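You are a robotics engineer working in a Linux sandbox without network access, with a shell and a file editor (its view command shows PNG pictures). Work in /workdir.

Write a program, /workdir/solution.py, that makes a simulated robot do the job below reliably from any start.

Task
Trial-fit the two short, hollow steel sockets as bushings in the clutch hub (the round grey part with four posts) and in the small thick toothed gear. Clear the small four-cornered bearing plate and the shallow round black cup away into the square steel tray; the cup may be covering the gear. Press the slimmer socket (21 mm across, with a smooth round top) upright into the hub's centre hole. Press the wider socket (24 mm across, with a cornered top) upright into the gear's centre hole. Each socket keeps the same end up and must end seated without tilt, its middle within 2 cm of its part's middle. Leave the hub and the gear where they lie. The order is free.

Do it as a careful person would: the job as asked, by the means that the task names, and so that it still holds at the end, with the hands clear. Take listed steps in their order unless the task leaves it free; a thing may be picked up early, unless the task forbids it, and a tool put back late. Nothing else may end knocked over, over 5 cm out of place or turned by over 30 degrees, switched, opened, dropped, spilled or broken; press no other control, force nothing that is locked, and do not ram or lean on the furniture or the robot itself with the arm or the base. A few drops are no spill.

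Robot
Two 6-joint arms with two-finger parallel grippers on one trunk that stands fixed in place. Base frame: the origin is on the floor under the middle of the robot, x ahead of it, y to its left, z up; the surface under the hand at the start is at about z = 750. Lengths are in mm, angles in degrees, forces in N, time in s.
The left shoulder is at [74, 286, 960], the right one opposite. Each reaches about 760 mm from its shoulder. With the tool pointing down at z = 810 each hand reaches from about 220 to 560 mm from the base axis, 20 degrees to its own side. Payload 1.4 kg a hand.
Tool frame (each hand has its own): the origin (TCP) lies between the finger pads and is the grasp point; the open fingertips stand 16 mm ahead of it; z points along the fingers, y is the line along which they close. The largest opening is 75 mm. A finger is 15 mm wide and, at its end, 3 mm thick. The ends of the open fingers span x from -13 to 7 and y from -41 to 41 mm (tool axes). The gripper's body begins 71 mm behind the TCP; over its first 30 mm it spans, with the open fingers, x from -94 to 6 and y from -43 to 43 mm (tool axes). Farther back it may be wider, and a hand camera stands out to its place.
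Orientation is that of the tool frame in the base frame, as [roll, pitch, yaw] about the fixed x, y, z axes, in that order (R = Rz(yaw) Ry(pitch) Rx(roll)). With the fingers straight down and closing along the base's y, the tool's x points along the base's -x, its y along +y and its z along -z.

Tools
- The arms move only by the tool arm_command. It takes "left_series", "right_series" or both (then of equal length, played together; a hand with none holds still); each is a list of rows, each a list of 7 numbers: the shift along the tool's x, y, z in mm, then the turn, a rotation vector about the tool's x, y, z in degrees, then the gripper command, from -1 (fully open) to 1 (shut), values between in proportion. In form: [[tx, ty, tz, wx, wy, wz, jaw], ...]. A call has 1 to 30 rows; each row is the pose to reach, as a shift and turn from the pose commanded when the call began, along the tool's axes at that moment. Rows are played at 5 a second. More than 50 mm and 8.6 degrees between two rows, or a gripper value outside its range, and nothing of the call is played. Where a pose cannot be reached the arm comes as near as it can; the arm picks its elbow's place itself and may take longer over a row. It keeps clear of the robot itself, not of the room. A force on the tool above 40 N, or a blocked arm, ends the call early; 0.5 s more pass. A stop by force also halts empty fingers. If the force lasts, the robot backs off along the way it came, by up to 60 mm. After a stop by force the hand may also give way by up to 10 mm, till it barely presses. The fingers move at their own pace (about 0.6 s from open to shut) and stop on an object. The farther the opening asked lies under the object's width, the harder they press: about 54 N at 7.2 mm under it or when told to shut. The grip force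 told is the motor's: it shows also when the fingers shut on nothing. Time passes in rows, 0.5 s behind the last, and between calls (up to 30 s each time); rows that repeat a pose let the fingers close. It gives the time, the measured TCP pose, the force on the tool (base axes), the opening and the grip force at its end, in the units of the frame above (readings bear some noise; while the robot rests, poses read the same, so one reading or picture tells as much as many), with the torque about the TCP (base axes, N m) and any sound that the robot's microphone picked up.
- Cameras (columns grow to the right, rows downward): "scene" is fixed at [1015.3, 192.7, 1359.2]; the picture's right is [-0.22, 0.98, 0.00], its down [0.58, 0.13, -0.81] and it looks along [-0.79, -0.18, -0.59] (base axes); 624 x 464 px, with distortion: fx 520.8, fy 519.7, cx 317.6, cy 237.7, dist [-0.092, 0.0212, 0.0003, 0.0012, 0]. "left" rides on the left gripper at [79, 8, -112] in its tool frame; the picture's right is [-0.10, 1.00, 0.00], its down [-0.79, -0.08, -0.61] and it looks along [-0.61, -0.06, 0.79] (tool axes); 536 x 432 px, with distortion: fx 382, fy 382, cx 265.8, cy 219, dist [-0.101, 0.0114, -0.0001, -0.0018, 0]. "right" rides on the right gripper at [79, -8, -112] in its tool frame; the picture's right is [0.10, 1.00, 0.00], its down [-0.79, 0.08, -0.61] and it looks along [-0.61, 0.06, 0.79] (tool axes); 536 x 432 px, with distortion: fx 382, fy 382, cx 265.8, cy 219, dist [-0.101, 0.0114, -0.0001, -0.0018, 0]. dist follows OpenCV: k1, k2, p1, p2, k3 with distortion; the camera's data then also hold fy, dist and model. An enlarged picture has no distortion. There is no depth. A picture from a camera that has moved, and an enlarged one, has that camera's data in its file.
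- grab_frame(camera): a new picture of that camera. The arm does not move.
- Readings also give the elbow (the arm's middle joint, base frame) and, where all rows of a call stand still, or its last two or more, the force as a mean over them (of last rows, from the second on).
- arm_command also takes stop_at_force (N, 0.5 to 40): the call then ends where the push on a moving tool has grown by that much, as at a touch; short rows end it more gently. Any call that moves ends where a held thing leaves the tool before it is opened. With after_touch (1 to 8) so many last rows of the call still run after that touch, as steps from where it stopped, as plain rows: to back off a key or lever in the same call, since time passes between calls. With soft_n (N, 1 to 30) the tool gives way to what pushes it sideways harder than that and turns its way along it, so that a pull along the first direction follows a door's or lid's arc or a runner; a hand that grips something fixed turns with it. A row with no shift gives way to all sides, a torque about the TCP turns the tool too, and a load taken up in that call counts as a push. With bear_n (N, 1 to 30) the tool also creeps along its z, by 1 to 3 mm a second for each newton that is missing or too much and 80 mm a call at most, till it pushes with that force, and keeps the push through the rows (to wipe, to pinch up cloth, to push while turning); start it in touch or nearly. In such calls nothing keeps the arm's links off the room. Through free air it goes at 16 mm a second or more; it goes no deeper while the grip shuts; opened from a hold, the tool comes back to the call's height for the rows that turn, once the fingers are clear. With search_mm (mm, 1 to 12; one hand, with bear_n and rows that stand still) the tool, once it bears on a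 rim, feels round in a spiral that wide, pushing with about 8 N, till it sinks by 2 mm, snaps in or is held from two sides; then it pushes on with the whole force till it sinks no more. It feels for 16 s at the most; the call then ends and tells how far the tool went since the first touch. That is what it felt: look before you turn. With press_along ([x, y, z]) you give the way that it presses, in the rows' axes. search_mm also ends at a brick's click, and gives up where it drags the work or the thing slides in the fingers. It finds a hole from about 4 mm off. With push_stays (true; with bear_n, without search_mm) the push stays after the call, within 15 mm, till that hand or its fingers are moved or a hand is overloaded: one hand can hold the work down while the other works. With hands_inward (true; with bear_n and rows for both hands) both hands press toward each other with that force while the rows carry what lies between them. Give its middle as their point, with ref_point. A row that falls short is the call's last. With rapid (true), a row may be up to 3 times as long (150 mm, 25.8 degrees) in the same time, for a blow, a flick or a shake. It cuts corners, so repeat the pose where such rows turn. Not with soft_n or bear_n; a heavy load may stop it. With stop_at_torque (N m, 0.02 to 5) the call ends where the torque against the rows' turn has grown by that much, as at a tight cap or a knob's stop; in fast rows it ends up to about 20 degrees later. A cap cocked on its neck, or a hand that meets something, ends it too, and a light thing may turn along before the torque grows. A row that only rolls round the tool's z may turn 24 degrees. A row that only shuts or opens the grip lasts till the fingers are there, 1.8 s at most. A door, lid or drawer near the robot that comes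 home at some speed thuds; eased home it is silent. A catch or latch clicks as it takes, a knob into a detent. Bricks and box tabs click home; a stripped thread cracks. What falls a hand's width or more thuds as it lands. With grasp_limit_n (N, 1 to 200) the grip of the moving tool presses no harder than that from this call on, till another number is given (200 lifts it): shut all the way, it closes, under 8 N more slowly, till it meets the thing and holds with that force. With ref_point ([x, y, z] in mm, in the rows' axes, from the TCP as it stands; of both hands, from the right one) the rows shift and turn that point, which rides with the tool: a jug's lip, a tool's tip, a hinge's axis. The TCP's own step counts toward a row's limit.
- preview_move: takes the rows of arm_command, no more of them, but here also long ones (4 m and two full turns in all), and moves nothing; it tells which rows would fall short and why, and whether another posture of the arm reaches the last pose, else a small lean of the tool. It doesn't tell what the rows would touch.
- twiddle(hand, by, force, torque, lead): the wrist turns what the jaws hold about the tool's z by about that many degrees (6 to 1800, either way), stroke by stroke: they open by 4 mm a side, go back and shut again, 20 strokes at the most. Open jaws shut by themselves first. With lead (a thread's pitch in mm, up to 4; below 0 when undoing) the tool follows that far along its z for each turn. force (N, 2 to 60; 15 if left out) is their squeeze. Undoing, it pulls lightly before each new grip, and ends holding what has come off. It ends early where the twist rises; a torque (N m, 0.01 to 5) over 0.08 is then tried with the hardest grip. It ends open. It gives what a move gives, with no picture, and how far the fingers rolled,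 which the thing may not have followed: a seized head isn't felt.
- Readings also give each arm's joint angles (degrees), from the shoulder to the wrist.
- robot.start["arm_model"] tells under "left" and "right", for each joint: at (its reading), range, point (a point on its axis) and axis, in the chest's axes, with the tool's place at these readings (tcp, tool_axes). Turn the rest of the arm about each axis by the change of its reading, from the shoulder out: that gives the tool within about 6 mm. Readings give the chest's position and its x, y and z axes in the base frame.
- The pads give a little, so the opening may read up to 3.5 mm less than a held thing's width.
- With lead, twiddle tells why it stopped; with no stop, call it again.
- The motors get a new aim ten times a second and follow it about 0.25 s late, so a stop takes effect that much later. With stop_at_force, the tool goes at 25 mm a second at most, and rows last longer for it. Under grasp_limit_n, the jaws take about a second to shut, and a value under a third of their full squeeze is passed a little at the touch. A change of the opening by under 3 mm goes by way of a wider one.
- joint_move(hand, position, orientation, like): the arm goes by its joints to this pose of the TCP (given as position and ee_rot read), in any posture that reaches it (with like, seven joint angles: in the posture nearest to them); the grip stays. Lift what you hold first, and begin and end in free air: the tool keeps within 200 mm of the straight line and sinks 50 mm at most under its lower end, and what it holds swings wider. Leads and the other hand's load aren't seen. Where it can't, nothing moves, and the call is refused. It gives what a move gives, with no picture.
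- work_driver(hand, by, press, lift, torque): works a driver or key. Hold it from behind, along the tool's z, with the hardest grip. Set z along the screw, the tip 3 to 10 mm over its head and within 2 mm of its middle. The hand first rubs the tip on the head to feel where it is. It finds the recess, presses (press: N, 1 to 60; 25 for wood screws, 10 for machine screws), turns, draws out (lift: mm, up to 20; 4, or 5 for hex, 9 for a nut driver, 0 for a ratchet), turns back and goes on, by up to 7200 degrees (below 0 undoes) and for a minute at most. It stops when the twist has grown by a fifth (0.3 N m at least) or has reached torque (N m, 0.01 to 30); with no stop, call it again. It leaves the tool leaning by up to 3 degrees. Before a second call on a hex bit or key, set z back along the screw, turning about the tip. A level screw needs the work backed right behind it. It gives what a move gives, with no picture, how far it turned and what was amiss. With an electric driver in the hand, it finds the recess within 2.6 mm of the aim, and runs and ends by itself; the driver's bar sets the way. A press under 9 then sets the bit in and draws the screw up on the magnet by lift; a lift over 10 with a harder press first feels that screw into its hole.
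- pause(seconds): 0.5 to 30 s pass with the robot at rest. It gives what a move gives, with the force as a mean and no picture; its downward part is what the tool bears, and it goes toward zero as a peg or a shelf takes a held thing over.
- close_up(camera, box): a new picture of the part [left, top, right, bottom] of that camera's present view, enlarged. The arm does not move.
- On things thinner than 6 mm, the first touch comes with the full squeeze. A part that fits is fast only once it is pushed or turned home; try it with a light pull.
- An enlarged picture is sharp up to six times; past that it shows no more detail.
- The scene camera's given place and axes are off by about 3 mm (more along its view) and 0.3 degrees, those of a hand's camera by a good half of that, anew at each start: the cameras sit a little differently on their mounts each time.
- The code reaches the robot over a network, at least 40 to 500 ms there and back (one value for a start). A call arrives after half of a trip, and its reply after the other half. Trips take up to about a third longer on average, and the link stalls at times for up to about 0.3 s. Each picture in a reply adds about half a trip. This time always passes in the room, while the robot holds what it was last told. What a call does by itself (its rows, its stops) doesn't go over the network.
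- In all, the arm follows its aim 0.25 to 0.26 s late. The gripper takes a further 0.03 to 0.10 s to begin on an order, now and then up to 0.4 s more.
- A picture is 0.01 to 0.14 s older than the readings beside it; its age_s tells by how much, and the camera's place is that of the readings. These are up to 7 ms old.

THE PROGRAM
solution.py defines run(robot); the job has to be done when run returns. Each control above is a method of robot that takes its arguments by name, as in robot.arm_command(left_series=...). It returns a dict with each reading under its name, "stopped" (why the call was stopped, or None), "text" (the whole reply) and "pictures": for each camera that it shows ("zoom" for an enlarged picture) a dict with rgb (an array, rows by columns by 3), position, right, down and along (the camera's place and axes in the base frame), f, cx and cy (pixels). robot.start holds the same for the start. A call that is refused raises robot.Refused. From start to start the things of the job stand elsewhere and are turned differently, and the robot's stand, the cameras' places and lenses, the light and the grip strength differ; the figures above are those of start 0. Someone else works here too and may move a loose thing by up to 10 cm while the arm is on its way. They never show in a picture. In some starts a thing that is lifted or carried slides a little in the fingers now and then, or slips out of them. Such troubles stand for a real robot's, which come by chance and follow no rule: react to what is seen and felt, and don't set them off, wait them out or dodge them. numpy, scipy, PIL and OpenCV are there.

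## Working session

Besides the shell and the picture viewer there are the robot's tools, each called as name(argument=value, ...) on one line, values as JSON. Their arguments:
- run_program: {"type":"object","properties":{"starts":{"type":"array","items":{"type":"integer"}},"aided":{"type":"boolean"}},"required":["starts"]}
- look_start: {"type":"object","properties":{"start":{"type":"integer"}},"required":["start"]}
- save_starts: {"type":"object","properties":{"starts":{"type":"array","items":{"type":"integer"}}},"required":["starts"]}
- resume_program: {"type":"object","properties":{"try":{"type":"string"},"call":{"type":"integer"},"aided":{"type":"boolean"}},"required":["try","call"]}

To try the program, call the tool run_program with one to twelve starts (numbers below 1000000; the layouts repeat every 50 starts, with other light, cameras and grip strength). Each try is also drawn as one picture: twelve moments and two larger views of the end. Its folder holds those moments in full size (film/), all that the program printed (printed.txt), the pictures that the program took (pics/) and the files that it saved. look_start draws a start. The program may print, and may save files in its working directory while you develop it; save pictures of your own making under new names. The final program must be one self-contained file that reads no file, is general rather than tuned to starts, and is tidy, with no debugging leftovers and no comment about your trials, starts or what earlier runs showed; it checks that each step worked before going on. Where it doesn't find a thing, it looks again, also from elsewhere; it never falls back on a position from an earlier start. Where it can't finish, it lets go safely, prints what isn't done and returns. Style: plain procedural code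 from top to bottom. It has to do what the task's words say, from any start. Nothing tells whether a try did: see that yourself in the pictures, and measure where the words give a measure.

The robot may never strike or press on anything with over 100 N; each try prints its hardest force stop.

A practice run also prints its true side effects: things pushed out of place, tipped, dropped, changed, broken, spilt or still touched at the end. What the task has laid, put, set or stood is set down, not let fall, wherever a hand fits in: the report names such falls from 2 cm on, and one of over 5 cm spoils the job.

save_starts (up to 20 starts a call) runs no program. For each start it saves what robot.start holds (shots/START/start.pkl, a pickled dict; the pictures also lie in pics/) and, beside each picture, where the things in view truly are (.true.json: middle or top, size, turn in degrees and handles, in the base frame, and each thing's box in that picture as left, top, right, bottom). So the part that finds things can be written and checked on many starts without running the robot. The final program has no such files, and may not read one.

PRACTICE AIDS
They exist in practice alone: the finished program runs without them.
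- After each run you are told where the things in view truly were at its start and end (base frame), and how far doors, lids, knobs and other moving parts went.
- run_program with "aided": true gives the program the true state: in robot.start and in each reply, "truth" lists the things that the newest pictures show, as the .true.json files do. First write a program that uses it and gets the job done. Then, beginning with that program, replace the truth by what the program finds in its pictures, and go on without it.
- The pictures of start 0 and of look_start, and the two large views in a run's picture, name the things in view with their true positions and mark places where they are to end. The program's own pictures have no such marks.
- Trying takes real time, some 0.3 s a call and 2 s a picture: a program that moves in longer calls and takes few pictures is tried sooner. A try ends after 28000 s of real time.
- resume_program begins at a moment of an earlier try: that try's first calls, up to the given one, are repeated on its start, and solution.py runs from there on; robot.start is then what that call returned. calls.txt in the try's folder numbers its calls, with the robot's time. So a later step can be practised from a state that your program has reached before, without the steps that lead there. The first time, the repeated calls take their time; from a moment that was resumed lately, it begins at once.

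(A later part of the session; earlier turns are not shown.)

```bash
cd /workdir && cat src/10_vision.py src/20_arm.py
```

```text
import cv2
import numpy as np
from scipy.optimize import least_squares
from scipy.spatial.transform import Rotation

TABLE = 750.0
UP = np.array([0.0, 0.0, 1.0])
HANDS = ("left", "right")
BASE = {"left": np.array([60.0, 300.0, 960.0]), "right": np.array([60.0, -300.0, 960.0])}


# ---------------------------------------------------------------- geometry

def turn(vector):
    """Rotation matrix of a rotation vector in degrees."""
    return cv2.Rodrigues(np.radians(np.asarray(vector, float)))[0]


def turn_vector(rot):
    return Rotation.from_matrix(rot).as_rotvec(degrees=True)


def norm(vectors):
    return np.linalg.norm(vectors, axis=-1)


def unit(vectors):
    return vectors / (norm(vectors)[..., None] + 1e-9)


def bearing(vector):
    return np.degrees(np.arctan2(vector[1], vector[0]))


def wrap(angle, period):
    return (angle + period / 2) % period - period / 2


def nudged(thing, change):
    """A copy of a camera or part, shifted by change[:3] and turned by change[3:]."""
    return dict(thing, pos=thing["pos"] + change[:3], rot=turn(change[3:]) @ thing["rot"])


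# ---------------------------------------------------------------- cameras

def view_of(picture):
    u, _, vt = np.linalg.svd(np.array([picture["right"], picture["down"], picture["along"]], float).T)
    return {"rgb": np.asarray(picture["rgb"], np.float32),
            "pos": np.array(picture["position"], float), "rot": u @ vt,
            "f": np.array([picture["f"], picture.get("fy", picture["f"])], float),
            "c": np.array([picture["cx"], picture["cy"]], float),
            "dist": np.array(picture.get("dist", np.zeros(5)), float)}


def project(view, points):
    local = (np.asarray(points, float) - view["pos"]) @ view["rot"]
    depth = np.maximum(local[..., 2], 1.0)
    x, y = np.clip(local[..., 0] / depth, -1.5, 1.5), np.clip(local[..., 1] / depth, -1.5, 1.5)
    if view["dist"].any():
        k1, k2, p1, p2, k3 = view["dist"]
        r2 = x * x + y * y
        gain = 1 + r2 * (k1 + r2 * (k2 + r2 * k3))
        x, y = (x * gain + 2 * p1 * x * y + p2 * (r2 + 2 * x * x),
                y * gain + p1 * (r2 + 2 * y * y) + 2 * p2 * x * y)
    return np.stack([x, y], -1) * view["f"] + view["c"]


def on_level(view, pixels, z):
    """Where the rays through these pixels meet the horizontal plane at height z."""
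    lens = np.array([[view["f"][0], 0, view["c"][0]], [0, view["f"][1], view["c"][1]], [0, 0, 1]])
    flat = cv2.undistortPoints(np.asarray(pixels, float).reshape(-1, 1, 2), lens, view["dist"])[:, 0]
    rays = np.c_[flat, np.ones(len(flat))] @ view["rot"].T
    return view["pos"] + rays * ((z - view["pos"][2]) / np.minimum(rays[:, 2:], -0.05))


def in_picture(view, pixels, border=3):
    size = np.array(view["rgb"].shape[1::-1])
    return ((pixels >= border) & (pixels < size - 1 - border)).all(-1)


def sample(image, pixels):
    return cv2.remap(image, pixels.astype(np.float32), None, cv2.INTER_LINEAR, borderMode=cv2.BORDER_REPLICATE)


def blur(image, sigma):
    return cv2.GaussianBlur(image, (0, 0), sigma)


def top_view(view, image, corner, shape, cell, z):
    """The plane at height z as seen from straight above (rows along x), and where it is in view."""
    points = np.empty((*shape, 3))
    points[..., 0] = corner[0] + cell * np.arange(shape[0])[:, None]
    points[..., 1] = corner[1] + cell * np.arange(shape[1])
    points[..., 2] = z
    pixels = project(view, points)
    return sample(image, pixels), in_picture(view, pixels)


def stitched(tiles):
    """One large picture from overlapping enlargements of a fixed camera."""
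    f = np.mean([tile["f"][0] for tile in tiles])
    size = np.array(tiles[0]["rgb"].shape[1::-1])
    low = np.min([-tile["c"] / tile["f"] for tile in tiles], 0) * f
    high = np.max([(size - tile["c"]) / tile["f"] for tile in tiles], 0) * f
    ramps = [np.minimum(np.arange(n), np.arange(n)[::-1]).clip(0, 40) for n in size]
    feather = np.outer(ramps[1], ramps[0]).astype(np.float32)[..., None]
    total = 0
    for tile in tiles:
        scale = f / tile["f"]
        place = np.c_[np.diag(scale), -tile["c"] * scale - low]
        total = total + cv2.warpAffine(np.dstack([tile["rgb"] * feather, feather]), place, (high - low).astype(int))
    return dict(tiles[0], rgb=total[..., :3] / (total[..., 3:] + 1e-6), f=np.array([f, f]), c=-low)


# ---------------------------------------------------------------- locating a camera by the bench's grain

MAP_CORNER = np.array([-50.0, -850.0])
MAP_CELL = 0.75
MAP_SHAPE = np.array([1400, 2260])


def grain(view, corner, shape):
    """The fine mottling of the bench top, freed of shading."""
    grey, seen = top_view(view, blur(view["rgb"].mean(2), 0.6), corner, shape, MAP_CELL, TABLE)
    weight = seen.astype(np.float32)
    fine, coarse = (blur(np.log(grey + 12) * weight, s) / (blur(weight, s) + 1e-6) for s in (1.2, 5.3))
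    return np.tanh((fine - coarse) / 0.05) * weight


def peak_offset(before, peak, after):
    return 0.5 * (after - before) / np.maximum(2 * peak - before - after, 1e-6)


def grain_matches(view, chart, search, stride):
    """Pixels of the view, and the places on the chart that show the same patch of bench."""
    half = 18
    middle = on_level(view, [[view["c"][0], 100]], TABLE)[0, :2]
    span = min(1.2 * (view["pos"][2] - TABLE) + 80, 280)
    low, high = (np.clip((middle + s - MAP_CORNER) / MAP_CELL, search, MAP_SHAPE - search).astype(int)
                 for s in (-span, span))
    found = []
    if (high - low).min() > 2 * half:
        seen = grain(view, MAP_CORNER + low * MAP_CELL, high - low)
        for i in range(half, seen.shape[0] - half, stride):
            for j in range(half, seen.shape[1] - half, stride):
                patch = seen[i - half:i + half + 1, j - half:j + half + 1]
                if np.count_nonzero(patch) < 0.99 * patch.size:
                    continue
                row, col, wide = low[0] + i, low[1] + j, half + search
                fit = cv2.matchTemplate(chart[row - wide:row + wide + 1, col - wide:col + wide + 1], patch,
                                        cv2.TM_CCOEFF_NORMED)
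                _, best, _, (q, p) = cv2.minMaxLoc(fit)
                if best > 0.5 and 0 < min(p, q) and max(p, q) < 2 * search:
                    found.append([row, col, row - search + p + peak_offset(*fit[p - 1:p + 2, q]),
                                  col - search + q + peak_offset(*fit[p, q - 1:q + 2])])
    places = MAP_CORNER + np.reshape(found, (-1, 2, 2)) * MAP_CELL
    places = np.concatenate([places, np.full((len(places), 2, 1), TABLE)], -1)
    return places[:, 0], places[:, 1]


def located(view, chart, searches):
    """The view with its camera where the bench's grain shows it to be, or None."""
    change = np.zeros(6)
    for search in searches:
        guess = nudged(view, change)
        expected, places = grain_matches(guess, chart, search, 26 if search > 10 else 16)
        if len(places) < 12:
            return None
        if search > 10:
            keep = cv2.findHomography(expected[:, :2], places[:, :2], cv2.RANSAC, 2.0)[1].ravel() > 0
            expected, places = expected[keep], places[keep]
        pixels = project(guess, expected)

        def misfit(x):
            return np.r_[(project(nudged(view, x), places) - pixels).ravel(), x / 50]

        change = least_squares(misfit, change, loss="soft_l1", f_scale=0.5).x
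        change = least_squares(misfit, change, loss="cauchy", f_scale=0.25).x
    agreeing = (norm(misfit(change)[:-6].reshape(-1, 2)) < 0.8).sum()
    return dict(nudged(view, change), agreeing=agreeing) if agreeing >= 30 and norm(change[3:]) < 14 else None


# ---------------------------------------------------------------- the parts' edges

def ring(radius, z, low=False, middle=(0, 0)):
    """Rows of [point, tangent, flag]; flagged edges lie low on a socket, where it may hide them itself."""
    a = np.linspace(0, 2 * np.pi, int(np.clip(6 * radius, 24, 150)), endpoint=False)
    zero = 0 * a
    return np.c_[middle[0] + radius * np.cos(a), middle[1] + radius * np.sin(a), zero + z,
                 -np.sin(a), np.cos(a), zero, zero + low]


def line(start, end, count, low=False):
    tangent = unit(np.subtract(end, start).astype(float))
    return np.c_[np.linspace(start, end, count), np.tile(tangent, (count, 1)), np.full(count, low)]


def all_round(edges, times):
    spins = [turn([0, 0, 360 * k / times]).T for k in range(times)]
    return np.vstack([np.c_[edges[:, :3] @ spin, edges[:, 3:6] @ spin, edges[:, 6]] for spin in spins])


SOCKETS = ("wide", "slim")
SOCKET_RADIUS, SOCKET_HEIGHT = 9.2, 28.0
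SOCKET_FOOT = np.vstack([ring(9.2, 0.7, True), ring(9.2, 9.5, True)])
EDGES = {
    "hub": np.vstack([ring(12.6, 18), ring(37.2, 21), ring(51.3, 5.5), ring(55.6, 5.5)]),
    "cup": np.vstack([ring(27.9, 13.5), ring(24.5, 13.5), ring(11, 7.5), ring(6, 7.5)]),
    "gear": np.vstack([ring(26.2, 14.5), ring(21.7, 13.9), ring(12.9, 13.9), ring(8.7, 13.9)]),
    "plate": np.vstack([ring(9.6, 11), ring(13.4, 11), ring(15.6, 11),
                        all_round(np.vstack([line([26.2, -17, 5], [26.2, 17, 5], 30),
                                             ring(5.9, 5, middle=(17.5, 17.5)),
                                             ring(3.3, 5, middle=(17.5, 17.5))]), 4)]),
    "tray": all_round(line([84, -68, 39], [84, 68, 39], 70), 4),
    "stool": ring(55, 167),
    "slim": np.vstack([SOCKET_FOOT, ring(9.25, 26.8),
                       all_round(np.vstack([line([-3.4, 7.05, 28], [3.4, 7.05, 28], 10),
                                            line([8.15, 0, 14], [8.15, 0, 26], 8, True)]), 6)]),
    "wide": np.vstack([SOCKET_FOOT,
                       all_round(np.vstack([line([-2.8, 8.55, 28], [2.8, 8.55, 28], 7),
                                            line([-3.55, 8.5, 13], [-3.55, 8.5, 26], 9, True),
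                                            line([3.55, 8.5, 13], [3.55, 8.5, 26], 9, True)]), 6)]),
}
YAWS = {"plate": np.arange(0, 90, 4.0), "tray": np.arange(0, 90, 2.0),
        "slim": np.arange(0, 60, 6.0), "wide": np.arange(0, 60, 6.0)}


def outline(view, part):
    """Points and tangents of those edges of the part that the camera can see."""
    edges = part["edges"] if "edges" in part else EDGES[part["kind"]]
    if part["kind"] in SOCKETS:
        eye = unit((view["pos"] - part["pos"]) @ part["rot"] - SOCKET_HEIGHT / 2 * UP)
        outside = (norm(edges[:, :2]) > SOCKET_RADIUS - 0.2) & (edges[:, :2] @ unit(eye[:2]) > 1.5)
        mouth = edges[:, :2] + (SOCKET_HEIGHT - edges[:, 2:3]) * eye[:2] / max(eye[2], 0.01)
        inside = (norm(mouth) < SOCKET_RADIUS - 1.5) & (edges[:, 2] > 12)
        flank = SOCKET_RADIUS * unit(np.cross(eye, UP))
        edges = np.vstack([edges[(edges[:, 6] == 0) | outside | inside]] + [
            line(side * flank + 2 * UP, side * flank + 25 * UP, int(2 + 24 * norm(eye[:2]))) for side in (-1, 1)])
    return part["pos"] + edges[:, :3] @ part["rot"].T, edges[:, 3:6] @ part["rot"].T


def edge_field(rgb, sigma):
    """Edge directions as doubled-angle vectors, and their squared strength, over all three colours."""
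    logs = blur(np.log(rgb + 12), sigma)
    gx, gy = cv2.Scharr(logs, -1, 1, 0) / 32, cv2.Scharr(logs, -1, 0, 1) / 32
    mean = np.full((1, 3), 1 / 3, np.float32)
    xx, yy, xy = (cv2.transform(product, mean) for product in (gx * gx, gy * gy, gx * gy))
    return np.dstack([xx - yy, 2 * xy, xx + yy])


def candidates(view, kind, low, high, count, foot=TABLE):
    """The places between the corners low and high where the picture's edges best match the part's."""
    cell = 1.5 if kind in ("tray", "stool") else 0.7
    edges = EDGES[kind][EDGES[kind][:, 6] == 0]
    half = int(norm(edges[:, :2]).max() / cell) + 3
    corner = np.asarray(low[:2]) - half * cell
    shape = ((np.asarray(high[:2]) - low[:2]) / cell).astype(int) + 2 * half + 1
    pixels_per_cell = cell * view["f"][0] / norm(view["pos"] - np.r_[corner + shape * cell / 2, foot])
    image = blur(view["rgb"], 0.4 * pixels_per_cell)
    fields = {}
    for z in np.unique(edges[:, 2]):
        rgb, seen = top_view(view, image, corner, shape, cell, foot + z)
        field = edge_field(rgb, 0.5)
        fields[z] = [blur(field[..., k] * seen / (field[..., 2] + 0.04 ** 2), 0.7) for k in (0, 1)]
    best, best_yaw = np.full(shape, -1, np.float32), np.zeros(shape, np.float32)
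    for yaw in YAWS.get(kind, [0.0]):
        spin = turn([0, 0, yaw]).T
        cells = np.round(edges[:, :3] @ spin / cell).astype(int) + half
        tx, ty, _ = (edges[:, 3:6] @ spin).T
        match = 0
        for z, field in fields.items():
            for layer, weight in zip(field, (tx * tx - ty * ty, -2 * tx * ty)):
                kernel = np.zeros((2 * half + 1, 2 * half + 1), np.float32)
                np.add.at(kernel, (cells[:, 0], cells[:, 1]), weight * (edges[:, 2] == z) / len(edges))
                match = match + cv2.filter2D(layer, -1, kernel)
        best_yaw[match > best] = yaw
        best = np.maximum(best, match)
    best, best_yaw = best[half:-half, half:-half].copy(), best_yaw[half:-half, half:-half]
    found = []
    for _ in range(count):
        _, match, _, (j, i) = cv2.minMaxLoc(best)
        if match > 0.1:
            found.append({"kind": kind, "pos": np.array([low[0] + i * cell, low[1] + j * cell, foot]),
                          "rot": turn([0, 0, best_yaw[i, j]]), "match": match})
        cv2.circle(best, (j, i), max(3, half // 5), -1, -1)
    return found


def edge_profiles(view, part, offsets):
    """For each visible model point: its pixel, its normal, and the edge strength across it."""
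    if "field" not in view:
        view["field"] = edge_field(view["rgb"], 0.9)
    points, tangents = outline(view, part)
    pixels = project(view, points)
    normals = unit(project(view, points + 0.1 * tangents) - pixels) @ [[0, 1], [-1, 0]]
    keep = in_picture(view, pixels)
    if "hidden" in view:
        keep &= sample(view["hidden"], pixels[None])[0] == 0
    field = sample(view["field"], pixels[:, None] + normals[:, None] * offsets[:, None])
    nx, ny = normals.T[..., None]
    across = field[..., 0] * (nx * nx - ny * ny) + field[..., 1] * 2 * nx * ny
    return points[keep], pixels[keep], normals[keep], across[keep], field[keep, :, 2], keep.mean()


def fitted(views, part, freedom=None):
    """The part moved onto the pictures' edges, with a score from 0 to 1 for how well they agree.

    freedom tells how far each of the six coordinates may be expected to change."""
    if freedom is None:
        freedom = [5, 5, 0, 0, 0, 5 * (part["kind"] in YAWS)]
    x = np.zeros(6)
    for reach in (1.6, 1.0, 0.6):
        now = nudged(part, x * freedom)
        terms = []
        for view in views:
            scale = view["f"][0] / norm(part["pos"] - view["pos"])
            offsets = np.linspace(-1, 1, 17) * max(reach * scale, 2.0)
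            points, pixels, normals, across, power, _ = edge_profiles(view, now, offsets)
            strength = across / np.sqrt(power + 1e-6)
            rows, k = np.arange(len(points)), strength[:, 1:-1].argmax(1) + 1
            peak = strength[rows, k].clip(0)
            fine = peak_offset(strength[rows, k - 1], peak, strength[rows, k + 1]).clip(-1, 1)
            targets = pixels + normals * (offsets[k] + fine * (offsets[1] - offsets[0]))[:, None]
            terms.append((view, (points - now["pos"]) @ now["rot"], targets,
                          normals * (peak / (peak + 0.02) / scale)[:, None]))

        def misfit(x):
            moved = nudged(part, x * freedom)
            return np.concatenate([0.3 * x] + [
                ((project(view, moved["pos"] + local @ moved["rot"].T) - targets) * weights).sum(1)
                for view, local, targets, weights in terms])

        x = least_squares(misfit, x, loss="soft_l1", f_scale=0.1).x
    part = nudged(part, x * freedom)
    scores = []
    for view in views:
        scale = view["f"][0] / norm(part["pos"] - view["pos"])
        _, _, _, across, power, shown = edge_profiles(view, part, np.linspace(-1, 1, 5) * max(0.3 * scale, 0.7))
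        scores.append((across / (power + 0.02 ** 2)).max(1).mean() if shown > 0.3 else 0.0)
    return dict(part, score=float(np.mean(scores)))


# ---------------------------------------------------------------- the arms' geometry

DOWN = np.diag([-1.0, 1.0, -1.0])
WRIST = np.array([-44.0, 0.0, -166.4])
SHOULDER_OUT, UPPER_ARM, FOREARM, WRIST_LINK = 20.0, 264.0, 252.3, 73.7
JOINT_LOW = np.array([-120.0, -30, 16, -65, -75, -110])
JOINT_HIGH = np.array([120.0, 110, 150, 98, 75, 110])
JOINT_SLACK = np.array([0.14, 0.6, 0.22, 0.17, 0.17, 0.2])
JOINT_STIFFNESS = np.array([24.4, 24.4, 24.4, 3.05, 3.05, 3.05])
PUSH_POINT = np.array([0.0, 0.0, 28.0])
FULL_GAP = 75.0
TIP = 16.0


def attitude(heading, lean):
    """Tool axes with the fingers closing level, leaning outward along the heading."""
    return turn([0, 0, heading]) @ turn([0, -lean, 0]) @ DOWN


def joints_of(hand, pose):
    """Swing, shoulder, elbow (0 when stretched), wrist pitch, wrist yaw and roll for a tool pose."""
    wrist = pose["pos"] + pose["rot"] @ WRIST - BASE[hand]
    swing = bearing(wrist)
    pitch, yaw, roll = Rotation.from_matrix(turn([0, 0, -swing]) @ pose["rot"] @ DOWN).as_euler("YXZ")
    out = norm(wrist[:2]) - SHOULDER_OUT + WRIST_LINK * np.sin(pitch)
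    up = wrist[2] + WRIST_LINK * np.cos(pitch)
    elbow = np.arccos(np.clip((out ** 2 + up ** 2 - UPPER_ARM ** 2 - FOREARM ** 2) / (2 * UPPER_ARM * FOREARM), -1, 1))
    shoulder = np.arctan2(out, up) - np.arctan2(FOREARM * np.sin(elbow), UPPER_ARM + FOREARM * np.cos(elbow))
    return np.r_[swing, np.degrees([shoulder, elbow, np.pi + pitch - shoulder - elbow, yaw, roll])]


def pose_of(hand, joints):
    shoulder, forearm, link = np.radians(np.cumsum(joints[1:4]))
    wrist = sum(length * np.array([np.sin(a), 0, np.cos(a)])
                for length, a in ((UPPER_ARM, shoulder), (FOREARM, forearm), (WRIST_LINK, link)))
    swing = turn([0, 0, joints[0]])
    rot = swing @ turn([0, np.degrees(link) - 180, 0]) @ turn([joints[4], 0, 0]) @ turn([0, 0, joints[5]]) @ DOWN
    return {"pos": BASE[hand] + swing @ (wrist + [SHOULDER_OUT, 0, 0]) - rot @ WRIST, "rot": rot}


def folded(swing):
    return np.array([swing, 9.0, 74.0, 94.0, 0.0, 0.0])


def shifted(pose, shift):
    return dict(pose, pos=pose["pos"] + shift)


def placed(frame, points):
    return frame["pos"] + points @ frame["rot"].T


def compose(frame, local):
    return dict(local, pos=frame["pos"] + frame["rot"] @ local["pos"], rot=frame["rot"] @ local["rot"])


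def relative(frame, pose):
    return dict(pose, pos=(pose["pos"] - frame["pos"]) @ frame["rot"], rot=frame["rot"].T @ pose["rot"])


def finger_sections(gap, side):
    """Corners of cross-sections of one finger in the tool frame, from its tip to its root."""
    return np.array([[[x, side * (gap / 2 + y), z] for x in (back, 7) for y in (0, thick)]
                     for z, back, thick in ((TIP, -8, 3), (-14, -32, 8), (-45, -56, 19), (-68, -92, 26))], float)


def finger_edges(gap):
    edges = []
    for side in (-1, 1):
        for start, end, count in (([4.2, 0, 14.5], [-4.8, 0, 14.5], 20), ([-9.8, 0, 11.5], [-30.8, 0.1, -15.5], 25),
                                  ([6.2, 3.15, 12.5], [6.2, 7, -11.5], 25), ([6.2, 0.8, 14.8], [6.2, 2.2, 14.8], 10)):
            edges.append(line(*(np.add([start, end], [0, gap / 2, 0]) * [1, side, 1]), count))
    return np.vstack(edges)


def gripper_points(gap):
    """Points on the fingers, and points on the gripper's body, camera and wrist, in the tool frame."""
    fingers = []
    for side in (-1, 1):
        sections = finger_sections(gap, side)
        edges = np.vstack([np.linspace(a, b, 6) for a, b in zip(sections, sections[1:])])
        fingers.append(np.linspace(edges[:, :2], edges[:, 2:], 4).reshape(-1, 3))
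    body = [[x, y, z] for x in np.linspace(-94, 7, 6) for y in np.linspace(-62, 62, 7) for z in (-71, -100)]
    camera = [[86 + x, y, -121 + z] for x, z in ((-17, 0), (17, 0), (0, 17), (9, 9)) for y in (-20, 0, 20)]
    rod = [[x, y, -116] for x in (10, 30, 50) for y in (-12, 12)]
    wrist = [ring(38, z, middle=WRIST[:2])[::15, :3] for z in (-130, -165, -200)]
    return np.vstack(fingers), np.vstack([body, camera, rod, *wrist])


# ---------------------------------------------------------------- knowing where a hand is

def read_pose(job, hand):
    reading = job["reading"]
    return {"pos": np.array(reading[hand + "_position"], float),
            "rot": Rotation.from_euler("xyz", reading[hand + "_ee_rot"], degrees=True).as_matrix()}


def gap_of(job, hand):
    return job["reading"][hand + "_finger_gap"]


def corrected(job, hand, pose):
    """The true pose that goes with a pose as the motors read it."""
    return {"pos": pose["pos"] + job[hand]["shift"], "rot": pose["rot"] @ job[hand]["twist"]}


def true_pose(job, hand):
    return corrected(job, hand, read_pose(job, hand))


def joints_for(job, hand, pose):
    """The joint readings at which the tool truly has this pose."""
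    return joints_of(hand, {"pos": pose["pos"] - job[hand]["shift"], "rot": pose["rot"] @ job[hand]["twist"].T})


def enlarged(job, view, box):
    """A new picture of this part of the view, with the camera where the view has it."""
    reply = job["robot"].close_up(camera=view["camera"], box=[int(round(v)) for v in box])
    return compose(view, relative(view["as_read"], view_of(reply["pictures"]["zoom"])))


def close_up(job, view, point, radius):
    size = np.array(view["rgb"].shape[1::-1], float)
    half = np.clip(radius * view["f"][0] / norm(point - view["pos"]) / size[1], 1 / 12, 1 / 2) * size
    middle = np.clip(project(view, point), half, size - half)
    return enlarged(job, view, np.r_[middle - half, middle + half])


def grab(job, camera):
    view = view_of(job["robot"].grab_frame(camera=camera)["pictures"][camera])
    return dict(view, camera=camera, as_read={"pos": view["pos"], "rot": view["rot"]})


def with_gripper_hidden(view, tool, gap):
    hidden = np.zeros(view["rgb"].shape[:2], np.uint8)
    solids = [np.array([[x, y, z] for x in (-94, 7) for y in (-70, 70) for z in (-62, -90)], float)]
    for side in (-1, 1):
        sections = finger_sections(gap - 1, side)
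        solids += [np.vstack(pair) for pair in zip(sections, sections[1:])]
    for solid in solids:
        pixels = project(view, tool["pos"] + solid @ tool["rot"].T)
        cv2.fillConvexPoly(hidden, cv2.convexHull(pixels.astype(np.int32)), 255)
    return dict(view, hidden=hidden)


def measure_mount(job, hand):
    """Find from the fingertips in its picture how the hand's camera sits on the gripper."""
    tool = read_pose(job, hand)
    zoom = close_up(job, grab(job, hand), tool["pos"], 42)
    fingers = dict(tool, kind="fingers", edges=finger_edges(gap_of(job, hand)))
    slide = [3, 3, 3, 0, 0, 0]
    fingers = max((fitted([zoom], shifted(fingers, zoom["rot"] @ [a, b, 0]), slide)
                   for a in (-2.5, 0, 2.5) for b in (-2.5, 0, 2.5)), key=lambda f: f["score"])
    fingers = fitted([zoom], fitted([zoom], fingers, slide), slide)
    if fingers["score"] > job[hand].get("mount", {"score": -1})["score"]:
        job[hand]["mount"] = relative(zoom, dict(tool, score=fingers["score"],
                                                 pos=(fingers if fingers["score"] > 0.6 else tool)["pos"]))


def look(job, hand, searches=(24, 3)):
    """A picture from the hand's camera; where the bench's grain is recognised, it corrects the hand's pose."""
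    arm = job[hand]
    camera_on_tool = relative(arm["mount"], dict(grab(job, hand), pos=np.zeros(3), rot=np.eye(3)))
    guess = compose(true_pose(job, hand), camera_on_tool)
    view = located(guess, job["chart"], searches) or located(guess, job["chart"], (80, 8, 3))
    if view:
        tool, read = compose(view, arm["mount"]), read_pose(job, hand)
        arm["shift"], arm["twist"] = tool["pos"] - read["pos"], read["rot"].T @ tool["rot"]
    return with_gripper_hidden(dict(view or guess, sure=bool(view)), true_pose(job, hand), gap_of(job, hand))


# ---------------------------------------------------------------- moving

def play(job, hand, rows):
    """Send rows of six numbers with the hand's present grip."""
    jaw = float(np.clip(1 - 2 * job[hand]["gap"] / FULL_GAP, -1, 1))
    job["reading"] = job["robot"].arm_command(**{hand + "_series": [[float(v) for v in row] + [jaw] for row in rows]})
    if job["reading"]["stopped"]:
        job[hand]["lead"] = job[hand]["strain"] = np.zeros(6)
        raise RuntimeError(f"the {hand} arm was stopped: {job['reading']['stopped']}")


def set_gap(job, hand, gap):
    job[hand]["gap"] = gap
    play(job, hand, np.zeros((3, 6)))


def strain(hand, joints, force):
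    """How far each joint's command has to lie beyond the joint for the fingertips to give this force."""
    if force is None:
        return np.zeros(6)
    tips = [compose(pose_of(hand, q), {"pos": PUSH_POINT, "rot": DOWN})["pos"] for q in [joints, *(joints + np.eye(6))]]
    return (np.array(tips[1:]) - tips[0]) @ force / JOINT_STIFFNESS


def follow(job, hand, path, push=None):
    """Go through joint positions. Each joint's command leads by what its friction holds back.

    push is the force to give at the end of a move that is meant to touch."""
    arm = job[hand]
    for done in range(0, len(path), 30):
        begin = last = joints_of(hand, read_pose(job, hand))
        lead, piece = arm["lead"], path[done:done + 30]
        start = pose_of(hand, last + lead + arm["strain"])
        strains = np.linspace(arm["strain"], strain(hand, piece[-1], push), len(piece) + 1)
        rows = []
        for joints, extra in zip(piece, strains[1:]):
            lead = np.clip(lead + 5 * (joints - last), -JOINT_SLACK, JOINT_SLACK)
            step = relative(start, pose_of(hand, joints + lead + extra))
            rows.append(np.r_[step["pos"], turn_vector(step["rot"])])
            last = joints
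        play(job, hand, rows)
        end = joints_of(hand, read_pose(job, hand))
        arm["lead"], arm["strain"] = last + lead - end, strains[-1]
        if push is None:
            dragged = (end - begin) * np.sign(lead) > 0.2
            arm["lead"] = np.where(dragged, 0.9 * np.sign(lead) * JOINT_SLACK, arm["lead"].clip(-JOINT_SLACK, JOINT_SLACK))


def straight(job, hand, goal, step=8.0, push=None):
    """Move the tool along a straight line to a true pose."""
    start = true_pose(job, hand)
    change = np.r_[goal["pos"] - start["pos"], turn_vector(goal["rot"] @ start["rot"].T)]
    loading = strain(hand, joints_for(job, hand, goal), push) - job[hand]["strain"]
    count = int(max(norm(change[:3]) / step, norm(change[3:]) / 4, norm(loading) / 1.5)) + 2
    path = [joints_for(job, hand, nudged(start, change * k / count)) for k in range(1, count + 1)]
    follow(job, hand, path, push)


def joint_path(hand, stations):
    """Joint positions through the stations, spaced to suit one row each."""
    path = []
    for a, b in zip(stations, stations[1:]):
        poses = [pose_of(hand, joints) for joints in np.linspace(a, b, 9)]
        steps = [relative(p, q) for p, q in zip(poses, poses[1:])]
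        count = int(8 * max(max(norm(s["pos"]) / 24, norm(turn_vector(s["rot"])) / 5) for s in steps)) + 2
        path += list(np.linspace(a, b, count)[1:])
    return path


def settle(job, hand, goal, within):
    """Bring the tool to a true pose, checking by the hand's camera. Gives the last view."""
    for _ in range(6):
        straight(job, hand, goal)
        view = look(job, hand, (8,))
        miss = relative(goal, true_pose(job, hand))
        if norm((goal["rot"] @ miss["pos"]) * [1, 1, 0.7]) < within and norm(turn_vector(miss["rot"])) < 1.5 * within:
            break
    return view


def swing_to(job, hand, swing):
    """Fold the arm, high above everything, and swing it round."""
    joints = joints_of(hand, read_pose(job, hand))
    if abs(joints - folded(swing)).max() > 4:
        follow(job, hand, joint_path(hand, [joints, folded(joints[0]), folded(swing)]))


def reach_out(job, hand, pose):
    follow(job, hand, joint_path(hand, [joints_of(hand, read_pose(job, hand)), joints_for(job, hand, pose)]))


def park(job, hand):
    """Lift the empty hand straight up, then swing it out of the way."""
    for _ in range(5):
        pose = true_pose(job, hand)
        if pose["pos"][2] < TABLE + 75:
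            straight(job, hand, shifted(pose, (TABLE + 90 - pose["pos"][2]) * UP))
    job[hand]["gap"] = FULL_GAP
    swing_to(job, hand, 75 * np.sign(BASE[hand][1]))
```

```bash
cd /workdir && cat src/30_survey.py src/40_plan.py src/50_handle.py src/60_press.py src/70_run.py
```

```text
# ---------------------------------------------------------------- finding the parts

HOST = {"wide": "gear", "slim": "hub"}
MOUTH = {"wide": 14.9, "slim": 18.3}
SEAT_DEPTH = 14.2
TRAY_FLOOR = 4.0
SOLIDS = {"hub": [(56, 6), (39, 21), (29, 32)], "gear": [(29, 15)], "cup": [(28, 15)], "plate": [(34, 5), (16, 12)],
          "slim": [(11, 28)], "wide": [(12, 28)], "stool": [(112, 167)]}
WORK_LOW, WORK_HIGH = np.array([120, -620]), np.array([820, 560])


def score(part):
    return part["score"]


def best_fit(view, guesses):
    fits = [dict(fitted([view], guess), sight=guess["pos"] - view["pos"]) for guess in guesses]
    return max(fits, key=score, default={"score": 0})


def at_level(part, z):
    """The part moved along the line of sight on which it was found, till its foot is at height z."""
    return shifted(part, part["sight"] * (z - part["pos"][2]) / part["sight"][2])


def in_tray(job, name):
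    parts = job["parts"]
    return name in parts and "tray" in parts and abs(relative(parts["tray"], parts[name])["pos"][:2]).max() < 70


def mosaic(job, view, across):
    size = np.array(view["rgb"].shape[1::-1])
    tile = size / (across - 0.5)
    corners = np.linspace(0, size - tile, across)
    return stitched([enlarged(job, view, [x, y, x + tile[0], y + tile[1]]) for x in corners[:, 0] for y in corners[:, 1]])


def find(view, name, foot, expected, apart=None):
    """The best fit of a part in the view: where it is expected, else anywhere. apart is a place that is taken."""
    areas = [(expected[name]["pos"] - 15, expected[name]["pos"] + 15, 1)] if name in expected else []
    best = {"score": 0}
    for low, high, count in areas + [(WORK_LOW, WORK_HIGH, 6)]:
        if score(best) < 0.8:
            guesses = [guess for guess in candidates(view, name, low, high, count, foot)
                       if apart is None or norm((guess["pos"] - apart)[:2]) > 25]
            best = max(best, best_fit(view, guesses), key=score)
    log('  search', name, best.get('pos'), round(score(best), 2))
    return best


def search(job, view, large, expected):
    """Add to the known parts those that this view shows."""
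    parts = job["parts"]
    for name in ["tray", "hub", "cup", "gear", "plate"] + ["stool"] * (view["camera"] == "scene"):
        if name not in parts:
            apart = parts["cup"]["pos"] if name == "gear" and "cup" in parts else None
            part = find(large, name, TABLE + 8 * (name == "cup"), expected, apart)
            if score(part) > 0.68:
                parts[name] = part
    for name in ("cup", "plate"):
        if name in parts:
            covering = name == "cup" and "gear" not in parts
            parts[name] = at_level(parts[name], TABLE + (TRAY_FLOOR if in_tray(job, name) else MOUTH["wide"] * covering))
    search_sockets(job, view, large, expected)


def chart_of(view, parts):
    """The bench's grain as the scene camera sees it, without the things that stand on it."""
    chart = grain(view, MAP_CORNER, MAP_SHAPE)
    for name, part in parts.items():
        if name == "tray":
            points = np.array([[x, y, z] for x in (-85, 85) for y in (-85, 85) for z in (0, 40)])
        else:
            points = np.vstack([ring(radius, z)[:, :3] for radius, top in SOLIDS[name] for z in (0, top)])
        cells = (on_level(view, project(view, placed(part, points)), TABLE)[:, :2] - MAP_CORNER) / MAP_CELL
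        cv2.fillConvexPoly(chart, cv2.convexHull(cells[:, ::-1].astype(np.int32)), 0)
    return chart


def missing(job):
    hidden = ["gear"] * ("cup" in job["parts"] and not in_tray(job, "cup"))
    return [name for name in ("tray", "hub", "gear", "cup", "plate", *SOCKETS) if name not in [*job["parts"], *hidden]]


def survey(job):
    """Find all parts anew: with the scene camera, and what that does not show, with the hands' cameras."""
    expected, job["parts"] = job["parts"], {}
    job["scene"] = grab(job, "scene")
    large = mosaic(job, job["scene"], 4)
    search(job, job["scene"], large, expected)
    job["chart"] = chart_of(large, job["parts"])
    for hand, swing in (("left", -25), ("right", 25), ("left", 10), ("right", -15), ("left", -50), ("right", 50)):
        if missing(job):
            swing_to(job, hand, swing)
            view = look(job, hand)
            search(job, view, mosaic(job, view, 3), expected)
            park(job, hand)


def sighted(job, hand, view, name, levels=()):
    """Find a part again from close by, at its known height or one of the other levels."""
    part = job["parts"][name]
    radius, top = SOLIDS[name][0][0], SOLIDS[name][-1][1]
    zoom = close_up(job, view, part["pos"] + top / 2 * UP, min(radius + 16, 48))
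    zoom = with_gripper_hidden(zoom, true_pose(job, hand), gap_of(job, hand))
    guesses = [part] + [at_level(part, z) for z in levels]
    for place in [guess["pos"] for guess in guesses]:
        guesses += candidates(zoom, name, place - 8, place + 8, 3, place[2])
    found = best_fit(zoom, guesses)
    log('  sighted', name, found['pos'], found['pos'] - part['pos'], round(score(found), 2), 'yaw', round(bearing(found['rot'][:, 0]), 1))
    if score(found) < 0.5:
        raise RuntimeError(f"the {name} is not where it was")
    job["parts"][name] = found
    return found


# ---------------------------------------------------------------- choosing hands and grips

GRIP_LEVEL = {"cup": 4.5, "plate": 5.5, "slim": 18.0, "wide": 18.0}
GRIP_WIDTH = {"cup": 55.0, "plate": 30.0, "slim": 17.0, "wide": 20.0}
OPENING = {"cup": 75.0, "plate": 46.0, "slim": 40.0, "wide": 42.0}
HOOK_TILT, SCAN = 13.0, 27.0


def clearance(job, points, without=()):
    """The least distance between these points and the known things on the bench."""
    least = np.inf
    for name, part in job["parts"].items():
        if name not in without:
            local = (points - part["pos"]) @ part["rot"]
            if name == "tray":
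                solids = [(abs(abs(local[:, :2]).max(1) - 82) - 4, 40)]
            else:
                solids = [(norm(local[:, :2]) - radius, top) for radius, top in SOLIDS[name]]
            least = min(least, *(np.maximum(beside, local[:, 2] - top).min() for beside, top in solids))
    return least


def shortfall(value, least, enough):
    return np.inf if value < least else (max(enough - value, 0) / (enough - least)) ** 2


def awkwardness(job, hand, pose, shape, touching):
    """A cost for how near a pose comes to the joints' ends, the bench and other things."""
    joints = joints_for(job, hand, pose)
    cost = 2 * shortfall(np.minimum(joints - JOINT_LOW, JOINT_HIGH - joints).min(), 4, 28)
    if cost < np.inf:
        fingers, body = (placed(pose, points) for points in shape)
        cost += shortfall(clearance(job, fingers, touching), 2, 12)
        cost += shortfall(min(clearance(job, body), body[:, 2].min() - TABLE), 6, 25)
    return cost


def grip_pose(name, foot, heading, lean):
    """The tool's pose when it holds a part that stands at foot."""
    rot = attitude(heading, lean)
    corner = foot + turn([0, 0, heading]) @ [-7.5 * np.cos(np.radians(2 * lean)), 0, GRIP_LEVEL[name]]
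    return {"pos": corner - rot @ [7, 0, TIP], "rot": rot}


def squared_up(part, heading):
    """The nearest heading at which the fingers meet a socket's flats."""
    return heading + wrap(bearing(part["rot"][:, 0]) - heading, 60) * (part["kind"] in SOCKETS)


def tray_spots(job, name):
    """Places on the tray's floor with their costs: clear of what lies there, and leaving room for the next thing."""
    tray, radius = job["parts"]["tray"], SOLIDS[name][0][0]
    spots = []
    for local in [np.array([x, y, TRAY_FLOOR]) for x in (-36, 0, 36) for y in (-36, 0, 36) if x or y]:
        spot = placed(tray, local)
        room = clearance(job, spot[None] - 50 * UP, [name]) - radius
        spots.append((shortfall(room, 6, 14) * 0.3 + 0.3 * (0 in local), spot))
    return [entry for entry in spots if entry[0] < np.inf]


def first(entry):
    return entry[0]


def best_delivery(job, hand, name, lean):
    """Cost, place and heading for leaving a part that is held with this lean."""
    shape = gripper_points(GRIP_WIDTH[name] + 10)
    if name in SOCKETS:
        spots = [(0, job["parts"][HOST[name]]["pos"] + MOUTH[name] * UP)]
        swings = [(0, 0), (-SCAN, HOOK_TILT / 2), (SCAN, HOOK_TILT / 2)]
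    else:
        spots, swings = tray_spots(job, name), [(0, 0)]
    options = [(np.inf, None, None)]
    for cost, spot in spots:
        for aside in (0, -15, 15, -30, 30):
            heading = bearing(spot - BASE[hand]) + aside
            worst = max(awkwardness(job, hand, grip_pose(name, spot, heading + twist, lean + tilt), shape,
                                    [name, HOST.get(name)]) for twist, tilt in swings)
            options.append((cost + worst + (aside / 60) ** 2, spot, heading))
    return min(options, key=first)


def best_plan(job, name, hands=HANDS):
    """The hand, lean and heading that suit both picking a part up and leaving it, or None."""
    part, shape = job["parts"][name], gripper_points(OPENING[name])
    plans = [(np.inf, None)]
    for hand in hands:
        ahead = bearing(part["pos"] - BASE[hand])
        headings = {round(squared_up(part, ahead + aside), 1) for aside in range(-60, 61, 12)}
        for lean in range(0, 49, 3):
            cost, heading = min((awkwardness(job, hand, grip_pose(name, part["pos"], heading, lean), shape, [name, "gear"])
                                 + ((heading - ahead) / 90) ** 2, heading) for heading in headings)
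            cost += ((lean - 13) / 30) ** 2
            if cost < min(plans, key=first)[0]:
                plans.append((cost + best_delivery(job, hand, name, lean)[0], (hand, heading, lean)))
    log('  plan', name, min(plans, key=first))
    return min(plans, key=first)[1]


# ---------------------------------------------------------------- picking up, carrying and setting down

def hover(job, hand, pose):
    """Bring an empty hand over a pose from high above, and find out where it truly is."""
    swing_to(job, hand, joints_for(job, hand, pose)[0])
    look(job, hand)
    reach_out(job, hand, shifted(pose, 70 * UP))
    return look(job, hand)


def approach(job, name):
    """Bring a hand's open fingers just above a part. Gives the hand, heading and lean, or None if none reaches."""
    hands = list(HANDS)
    while plan := best_plan(job, name, hands):
        hand = plan[0]
        hover(job, hand, grip_pose(name, job["parts"][name]["pos"], *plan[1:]))
        if plan := best_plan(job, name, [hand]):
            job[hand]["gap"] = OPENING[name]
            view = settle(job, hand, shifted(grip_pose(name, job["parts"][name]["pos"], *plan[1:]), 30 * UP), 2.5)
            sighted(job, hand, view, name, [TABLE, TABLE + MOUTH["wide"]] if name == "cup" else [])
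            return plan
        hands.remove(hand)
        park(job, hand)
    return None


def pick_up(job, name, hand, heading, lean):
    part = job["parts"][name]
    view = settle(job, hand, grip_pose(name, part["pos"], squared_up(part, heading), lean), 1.7)
    if norm(sighted(job, hand, view, name)["pos"] - part["pos"]) > 4:
        raise RuntimeError(f"the {name} has moved")
    set_gap(job, hand, 0)
    if abs(gap_of(job, hand) - GRIP_WIDTH[name]) > 3.5:
        set_gap(job, hand, OPENING[name])
        raise RuntimeError(f"the fingers have missed the {name}")
    look(job, hand, (8,))
    job[hand]["origin"] = true_pose(job, hand)
    held = relative(job[hand]["origin"], job["parts"].pop(name))
    job[hand]["held"] = dict(held, pos=held["pos"] * [1, 0, 1])


def holding_pose(job, hand, foot, heading, lean):
    """The tool's pose at which the held part stands upright at foot."""
    held, rot = job[hand]["held"], attitude(heading, lean)
    rot = turn(np.degrees(np.cross(rot @ held["rot"][:, 2], UP))) @ rot
    return {"pos": foot - rot @ held["pos"], "rot": rot}


def carry(job, hand, goal):
    """Take the held part to above the goal, no higher than the things on the way call for. Gives the last view."""
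    held, start = job[hand]["held"], true_pose(job, hand)
    start, goal = (shifted(pose, (TABLE - compose(pose, held)["pos"][2]) * UP) for pose in (start, goal))
    change = np.r_[goal["pos"] - start["pos"], turn_vector(goal["rot"] @ start["rot"].T)]
    points = np.vstack([*gripper_points(gap_of(job, hand)), placed(held, ring(SOLIDS[held["kind"]][0][0] + 4, 0)[::4, :3])])
    swept = np.vstack([placed(nudged(start, change * share), points) for share in np.linspace(0, 1, 30)])
    height = next((h for h in range(19, 250, 3) if clearance(job, swept + h * UP) > 8), 250)
    settle(job, hand, shifted(start, height * UP), 3)
    legs = int(norm(change[:3]) / 110) + 1
    for leg in range(1, legs + 1):
        straight(job, hand, shifted(nudged(start, change * leg / legs), height * UP), 12)
        view = look(job, hand)
    return view


def release(job, hand, widening):
    """Stop pushing, open the fingers and note where the part has been left."""
    straight(job, hand, true_pose(job, hand), push=np.zeros(3))
    part = compose(true_pose(job, hand), job[hand].pop("held"))
    job["parts"][part["kind"]] = part
    set_gap(job, hand, gap_of(job, hand) + widening)


def set_down(job, hand, pose):
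    settle(job, hand, shifted(pose, 7 * UP), 2)
    straight(job, hand, shifted(pose, -UP), 2, push=-3 * UP)
    release(job, hand, 11)


def check_tray(job, view):
    place = job["parts"]["tray"]["pos"]
    views = [view, close_up(job, job["scene"], place, 230)]
    found = [tray for view in views for tray in candidates(view, "tray", place - 120, place + 120, 1)]
    log('  check_tray', [(t['pos'] - place, round(t['match'], 2)) for t in found])
    if not any(norm(tray["pos"] - place) < 9 for tray in found):
        raise RuntimeError("the tray is not where it was")


def drag_pose(hand, foot, lean, roll):
    """The tool's pose with the edge of its shut fingers on the plate's boss; on its side the hand reaches farthest."""
    heading = bearing(foot - BASE[hand])
    rot = attitude(heading, lean) @ turn([0, 0, roll])
    return {"pos": foot + turn([0, 0, heading]) @ [-6, 0, 12] - rot @ [0, -3 * np.sign(roll), TIP], "rot": rot}


def draw_plate_nearer(job):
    """Slide a plate that lies too far out for a grip towards the arm that serves the tray."""
    foot, shape = job["parts"]["plate"]["pos"], gripper_points(0)
    home = min(BASE.values(), key=lambda base: norm(base - job["parts"]["tray"]["pos"]))
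    room = min(clearance(job, foot[None] - 50 * UP, ["plate"]) - 0.5, 40)
    shifts = [turn([0, 0, angle]) @ [length, 0, 0] for angle in range(0, 360, 10) for length in (30, 50, 70)]
    shift = min((s for s in shifts if clearance(job, np.linspace(foot, foot + s, 12) - 50 * UP, ["plate"]) > room),
                key=lambda s: norm(foot + s - home), default=np.zeros(3))
    cost, hand, lean, roll = min(
        (max(awkwardness(job, hand, drag_pose(hand, place, lean, roll), shape, ["plate"]) for place in (foot, foot + shift))
         + (lean / 60) ** 2, hand, lean, roll) for hand in HANDS for lean in range(15, 58, 3) for roll in (-90, 90))
    log('  drag', cost, hand, lean, roll, shift)
    if cost == np.inf:
        raise RuntimeError("the plate is out of reach")
    hover(job, hand, drag_pose(hand, foot, lean, roll))
    job[hand]["gap"] = 0
    view = settle(job, hand, shifted(drag_pose(hand, foot, lean, roll), 15 * UP), 2)
    foot = sighted(job, hand, view, "plate")["pos"]
    settle(job, hand, shifted(drag_pose(hand, foot, lean, roll), 3 * UP), 1.5)
    for share in np.linspace(0, 1, 5):
        straight(job, hand, drag_pose(hand, foot + share * shift, lean, roll), 3, push=-5 * UP + 3 * unit(share * shift))
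        look(job, hand)
    straight(job, hand, shifted(true_pose(job, hand), 5 * UP), push=np.zeros(3))
    job["parts"]["plate"] = shifted(job["parts"]["plate"], shift)


def clear_away(job, name):
    plan = approach(job, name)
    if not plan and name == "plate":
        return draw_plate_nearer(job)
    if not plan:
        raise RuntimeError(f"no hand reaches both the {name} and the tray")
    hand, _, lean = plan
    pick_up(job, name, *plan)
    _, spot, heading = best_delivery(job, hand, name, lean)
    if spot is None:
        raise RuntimeError("the tray is out of reach")
    pose = holding_pose(job, hand, spot, heading, lean)
    check_tray(job, carry(job, hand, pose))
    set_down(job, hand, pose)


# ---------------------------------------------------------------- pressing a socket in

ENTRY_FORCE = {"wide": 5.0, "slim": 19.0}
SEAT_FORCE = {"wide": 18.0, "slim": 30.0}


def mouth_of(job, name):
    return job["parts"][HOST[name]]["pos"] + MOUTH[name] * UP


def tilted_pose(job, hand, heading, lean, tilt, ahead, height):
    """The tool's pose with the held socket tilted, its foot ahead of and above the middle of its hole."""
    frame = turn([0, 0, heading + 15])
    foot = mouth_of(job, job[hand]["held"]["kind"]) + frame @ [ahead, 0, height]
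    rot = turn(frame @ [0, -tilt, 0]) @ holding_pose(job, hand, foot, heading, lean)["rot"]
    return {"pos": foot - rot @ job[hand]["held"]["pos"], "rot": rot}


def bear_on(job, hand, heading, lean, tilt, depth, pull, press):
    """Press the socket down and pull its low edge against the hole's wall. Gives its foot's miss and depth."""
    straight(job, hand, tilted_pose(job, hand, heading, lean, tilt, 0, -depth), 1.5,
             push=turn([0, 0, heading + 15]) @ [-pull, 0, -press])
    look(job, hand, (8,))
    socket = compose(true_pose(job, hand), job[hand]["held"])
    off = socket["pos"] - mouth_of(job, socket["kind"])
    log('  BEAR hd %.0f tilt %.0f F %.1f %.0f' % (heading, tilt, pull, press), off @ turn([0, 0, heading + 15]), 'tilt %.1f' % np.degrees(np.arccos(socket['rot'][2, 2])), 'Fz', job['reading'][hand + '_ft_force'][2], rel(socket['kind']))
    return norm(off[:2]), -off[2]


def enter_hole(job, hand, name, heading, lean, way):
    """Hook the tilted socket's low edge into the hole and twist till its corners drop in. True if they did."""
    start = heading - way * SCAN
    view = settle(job, hand, tilted_pose(job, hand, start, lean, HOOK_TILT, 3, 7), 1.0)
    sighted(job, hand, view, HOST[name])
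    straight(job, hand, tilted_pose(job, hand, start, lean, HOOK_TILT, 3, 0), 2, push=np.zeros(3))
    for twist in (3, 0, 3):
        miss, depth = bear_on(job, hand, start + way * twist, lean, HOOK_TILT, 0, 1.3, 2.5)
    for twist in np.arange(0, 2 * SCAN + 1, 3):
        if miss > 3.5 or depth > 2.5:
            break
        force = ENTRY_FORCE[name]
        miss, depth = bear_on(job, hand, start + way * twist, lean, 8, 0, 0.2 * force, force)
    return miss < 3.5 and depth > 2.5


def push_home(job, hand, name, lean):
    """Stand the entered socket upright and press it down, rocking it about its axis, till it sinks no more."""
    heading = bearing(true_pose(job, hand)["rot"][:, 1]) - 90
    _, depth = bear_on(job, hand, heading, lean, 3, 3, 0.1 * ENTRY_FORCE[name], ENTRY_FORCE[name])
    depths = [depth]
    for twist in (0, -2, 2, 0, -3, 3, 0, -3, 3, 0):
        depths.append(bear_on(job, hand, heading + twist, lean, 0, depths[-1], 0, SEAT_FORCE[name])[1])
        if depths[-1] > SEAT_DEPTH - 1 and depths[-1] - depths[-2] < 0.3:
            break
    return depths[-1]


def press_in(job, name):
    plan = approach(job, name)
    if not plan:
        raise RuntimeError(f"no hand reaches both the {name} socket and the {HOST[name]}")
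    hand, _, lean = plan
    pick_up(job, name, *plan)
    _, spot, heading = best_delivery(job, hand, name, lean)
    if spot is None:
        raise RuntimeError(f"the {HOST[name]} is out of reach")
    sighted(job, hand, carry(job, hand, holding_pose(job, hand, spot, heading, lean)), HOST[name])
    for way in (1, -1, 1, -1):
        if enter_hole(job, hand, name, heading, lean, way) and push_home(job, hand, name, lean) > 8:
            return release(job, hand, 7)
        straight(job, hand, true_pose(job, hand), push=np.zeros(3))
        straight(job, hand, shifted(true_pose(job, hand), 10 * UP), 2)
    raise RuntimeError(f"the {name} socket did not go in")


# ---------------------------------------------------------------- the job

ORDER = ("cup", "plate", "wide", "slim")


def is_done(job, name):
    parts = job["parts"]
    if name in SOCKETS:
        return (name in parts and HOST[name] in parts
                and norm(parts[name]["pos"] - mouth_of(job, name) + SEAT_DEPTH * UP) < 3)
    return in_tray(job, name)


def let_go(job, hand):
    """Put back what the hand still holds, and take the hand out of the way."""
    for _ in range(3):
        try:
            if "held" in job[hand] and gap_of(job, hand) > 5:
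                straight(job, hand, true_pose(job, hand), push=np.zeros(3))
                carry(job, hand, job[hand]["origin"])
                set_down(job, hand, job[hand]["origin"])
            job[hand].pop("held", None)
            park(job, hand)
            return
        except (RuntimeError, job["robot"].Refused) as trouble:
            print("While letting go:", trouble)


def run(robot):
    job = {"robot": robot, "reading": robot.start, "parts": {}}
    for hand in HANDS:
        job[hand] = {"shift": np.zeros(3), "twist": np.eye(3), "lead": np.zeros(6), "strain": np.zeros(6), "gap": FULL_GAP}
        measure_mount(job, hand)
        let_go(job, hand)
    tries = dict.fromkeys(ORDER, 0)
    while True:
        survey(job)
        undone = [name for name in ORDER if not is_done(job, name)]
        ready = [name for name in undone if tries[name] < MOST_TRIES and {name, HOST.get(name, "tray")} <= set(job["parts"])]
        if not ready:
            break
        name = ready[0]
        tries[name] += 1
        log('STEP', name)
        try:
            (press_in if name in SOCKETS else clear_away)(job, name)
        except (RuntimeError, robot.Refused) as trouble:
            log('TROUBLE', trouble)
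            print("Starting over:", trouble)
        for hand in HANDS:
            let_go(job, hand)
    print("Not done: " + ", ".join(undone) if undone else "All done.")
```

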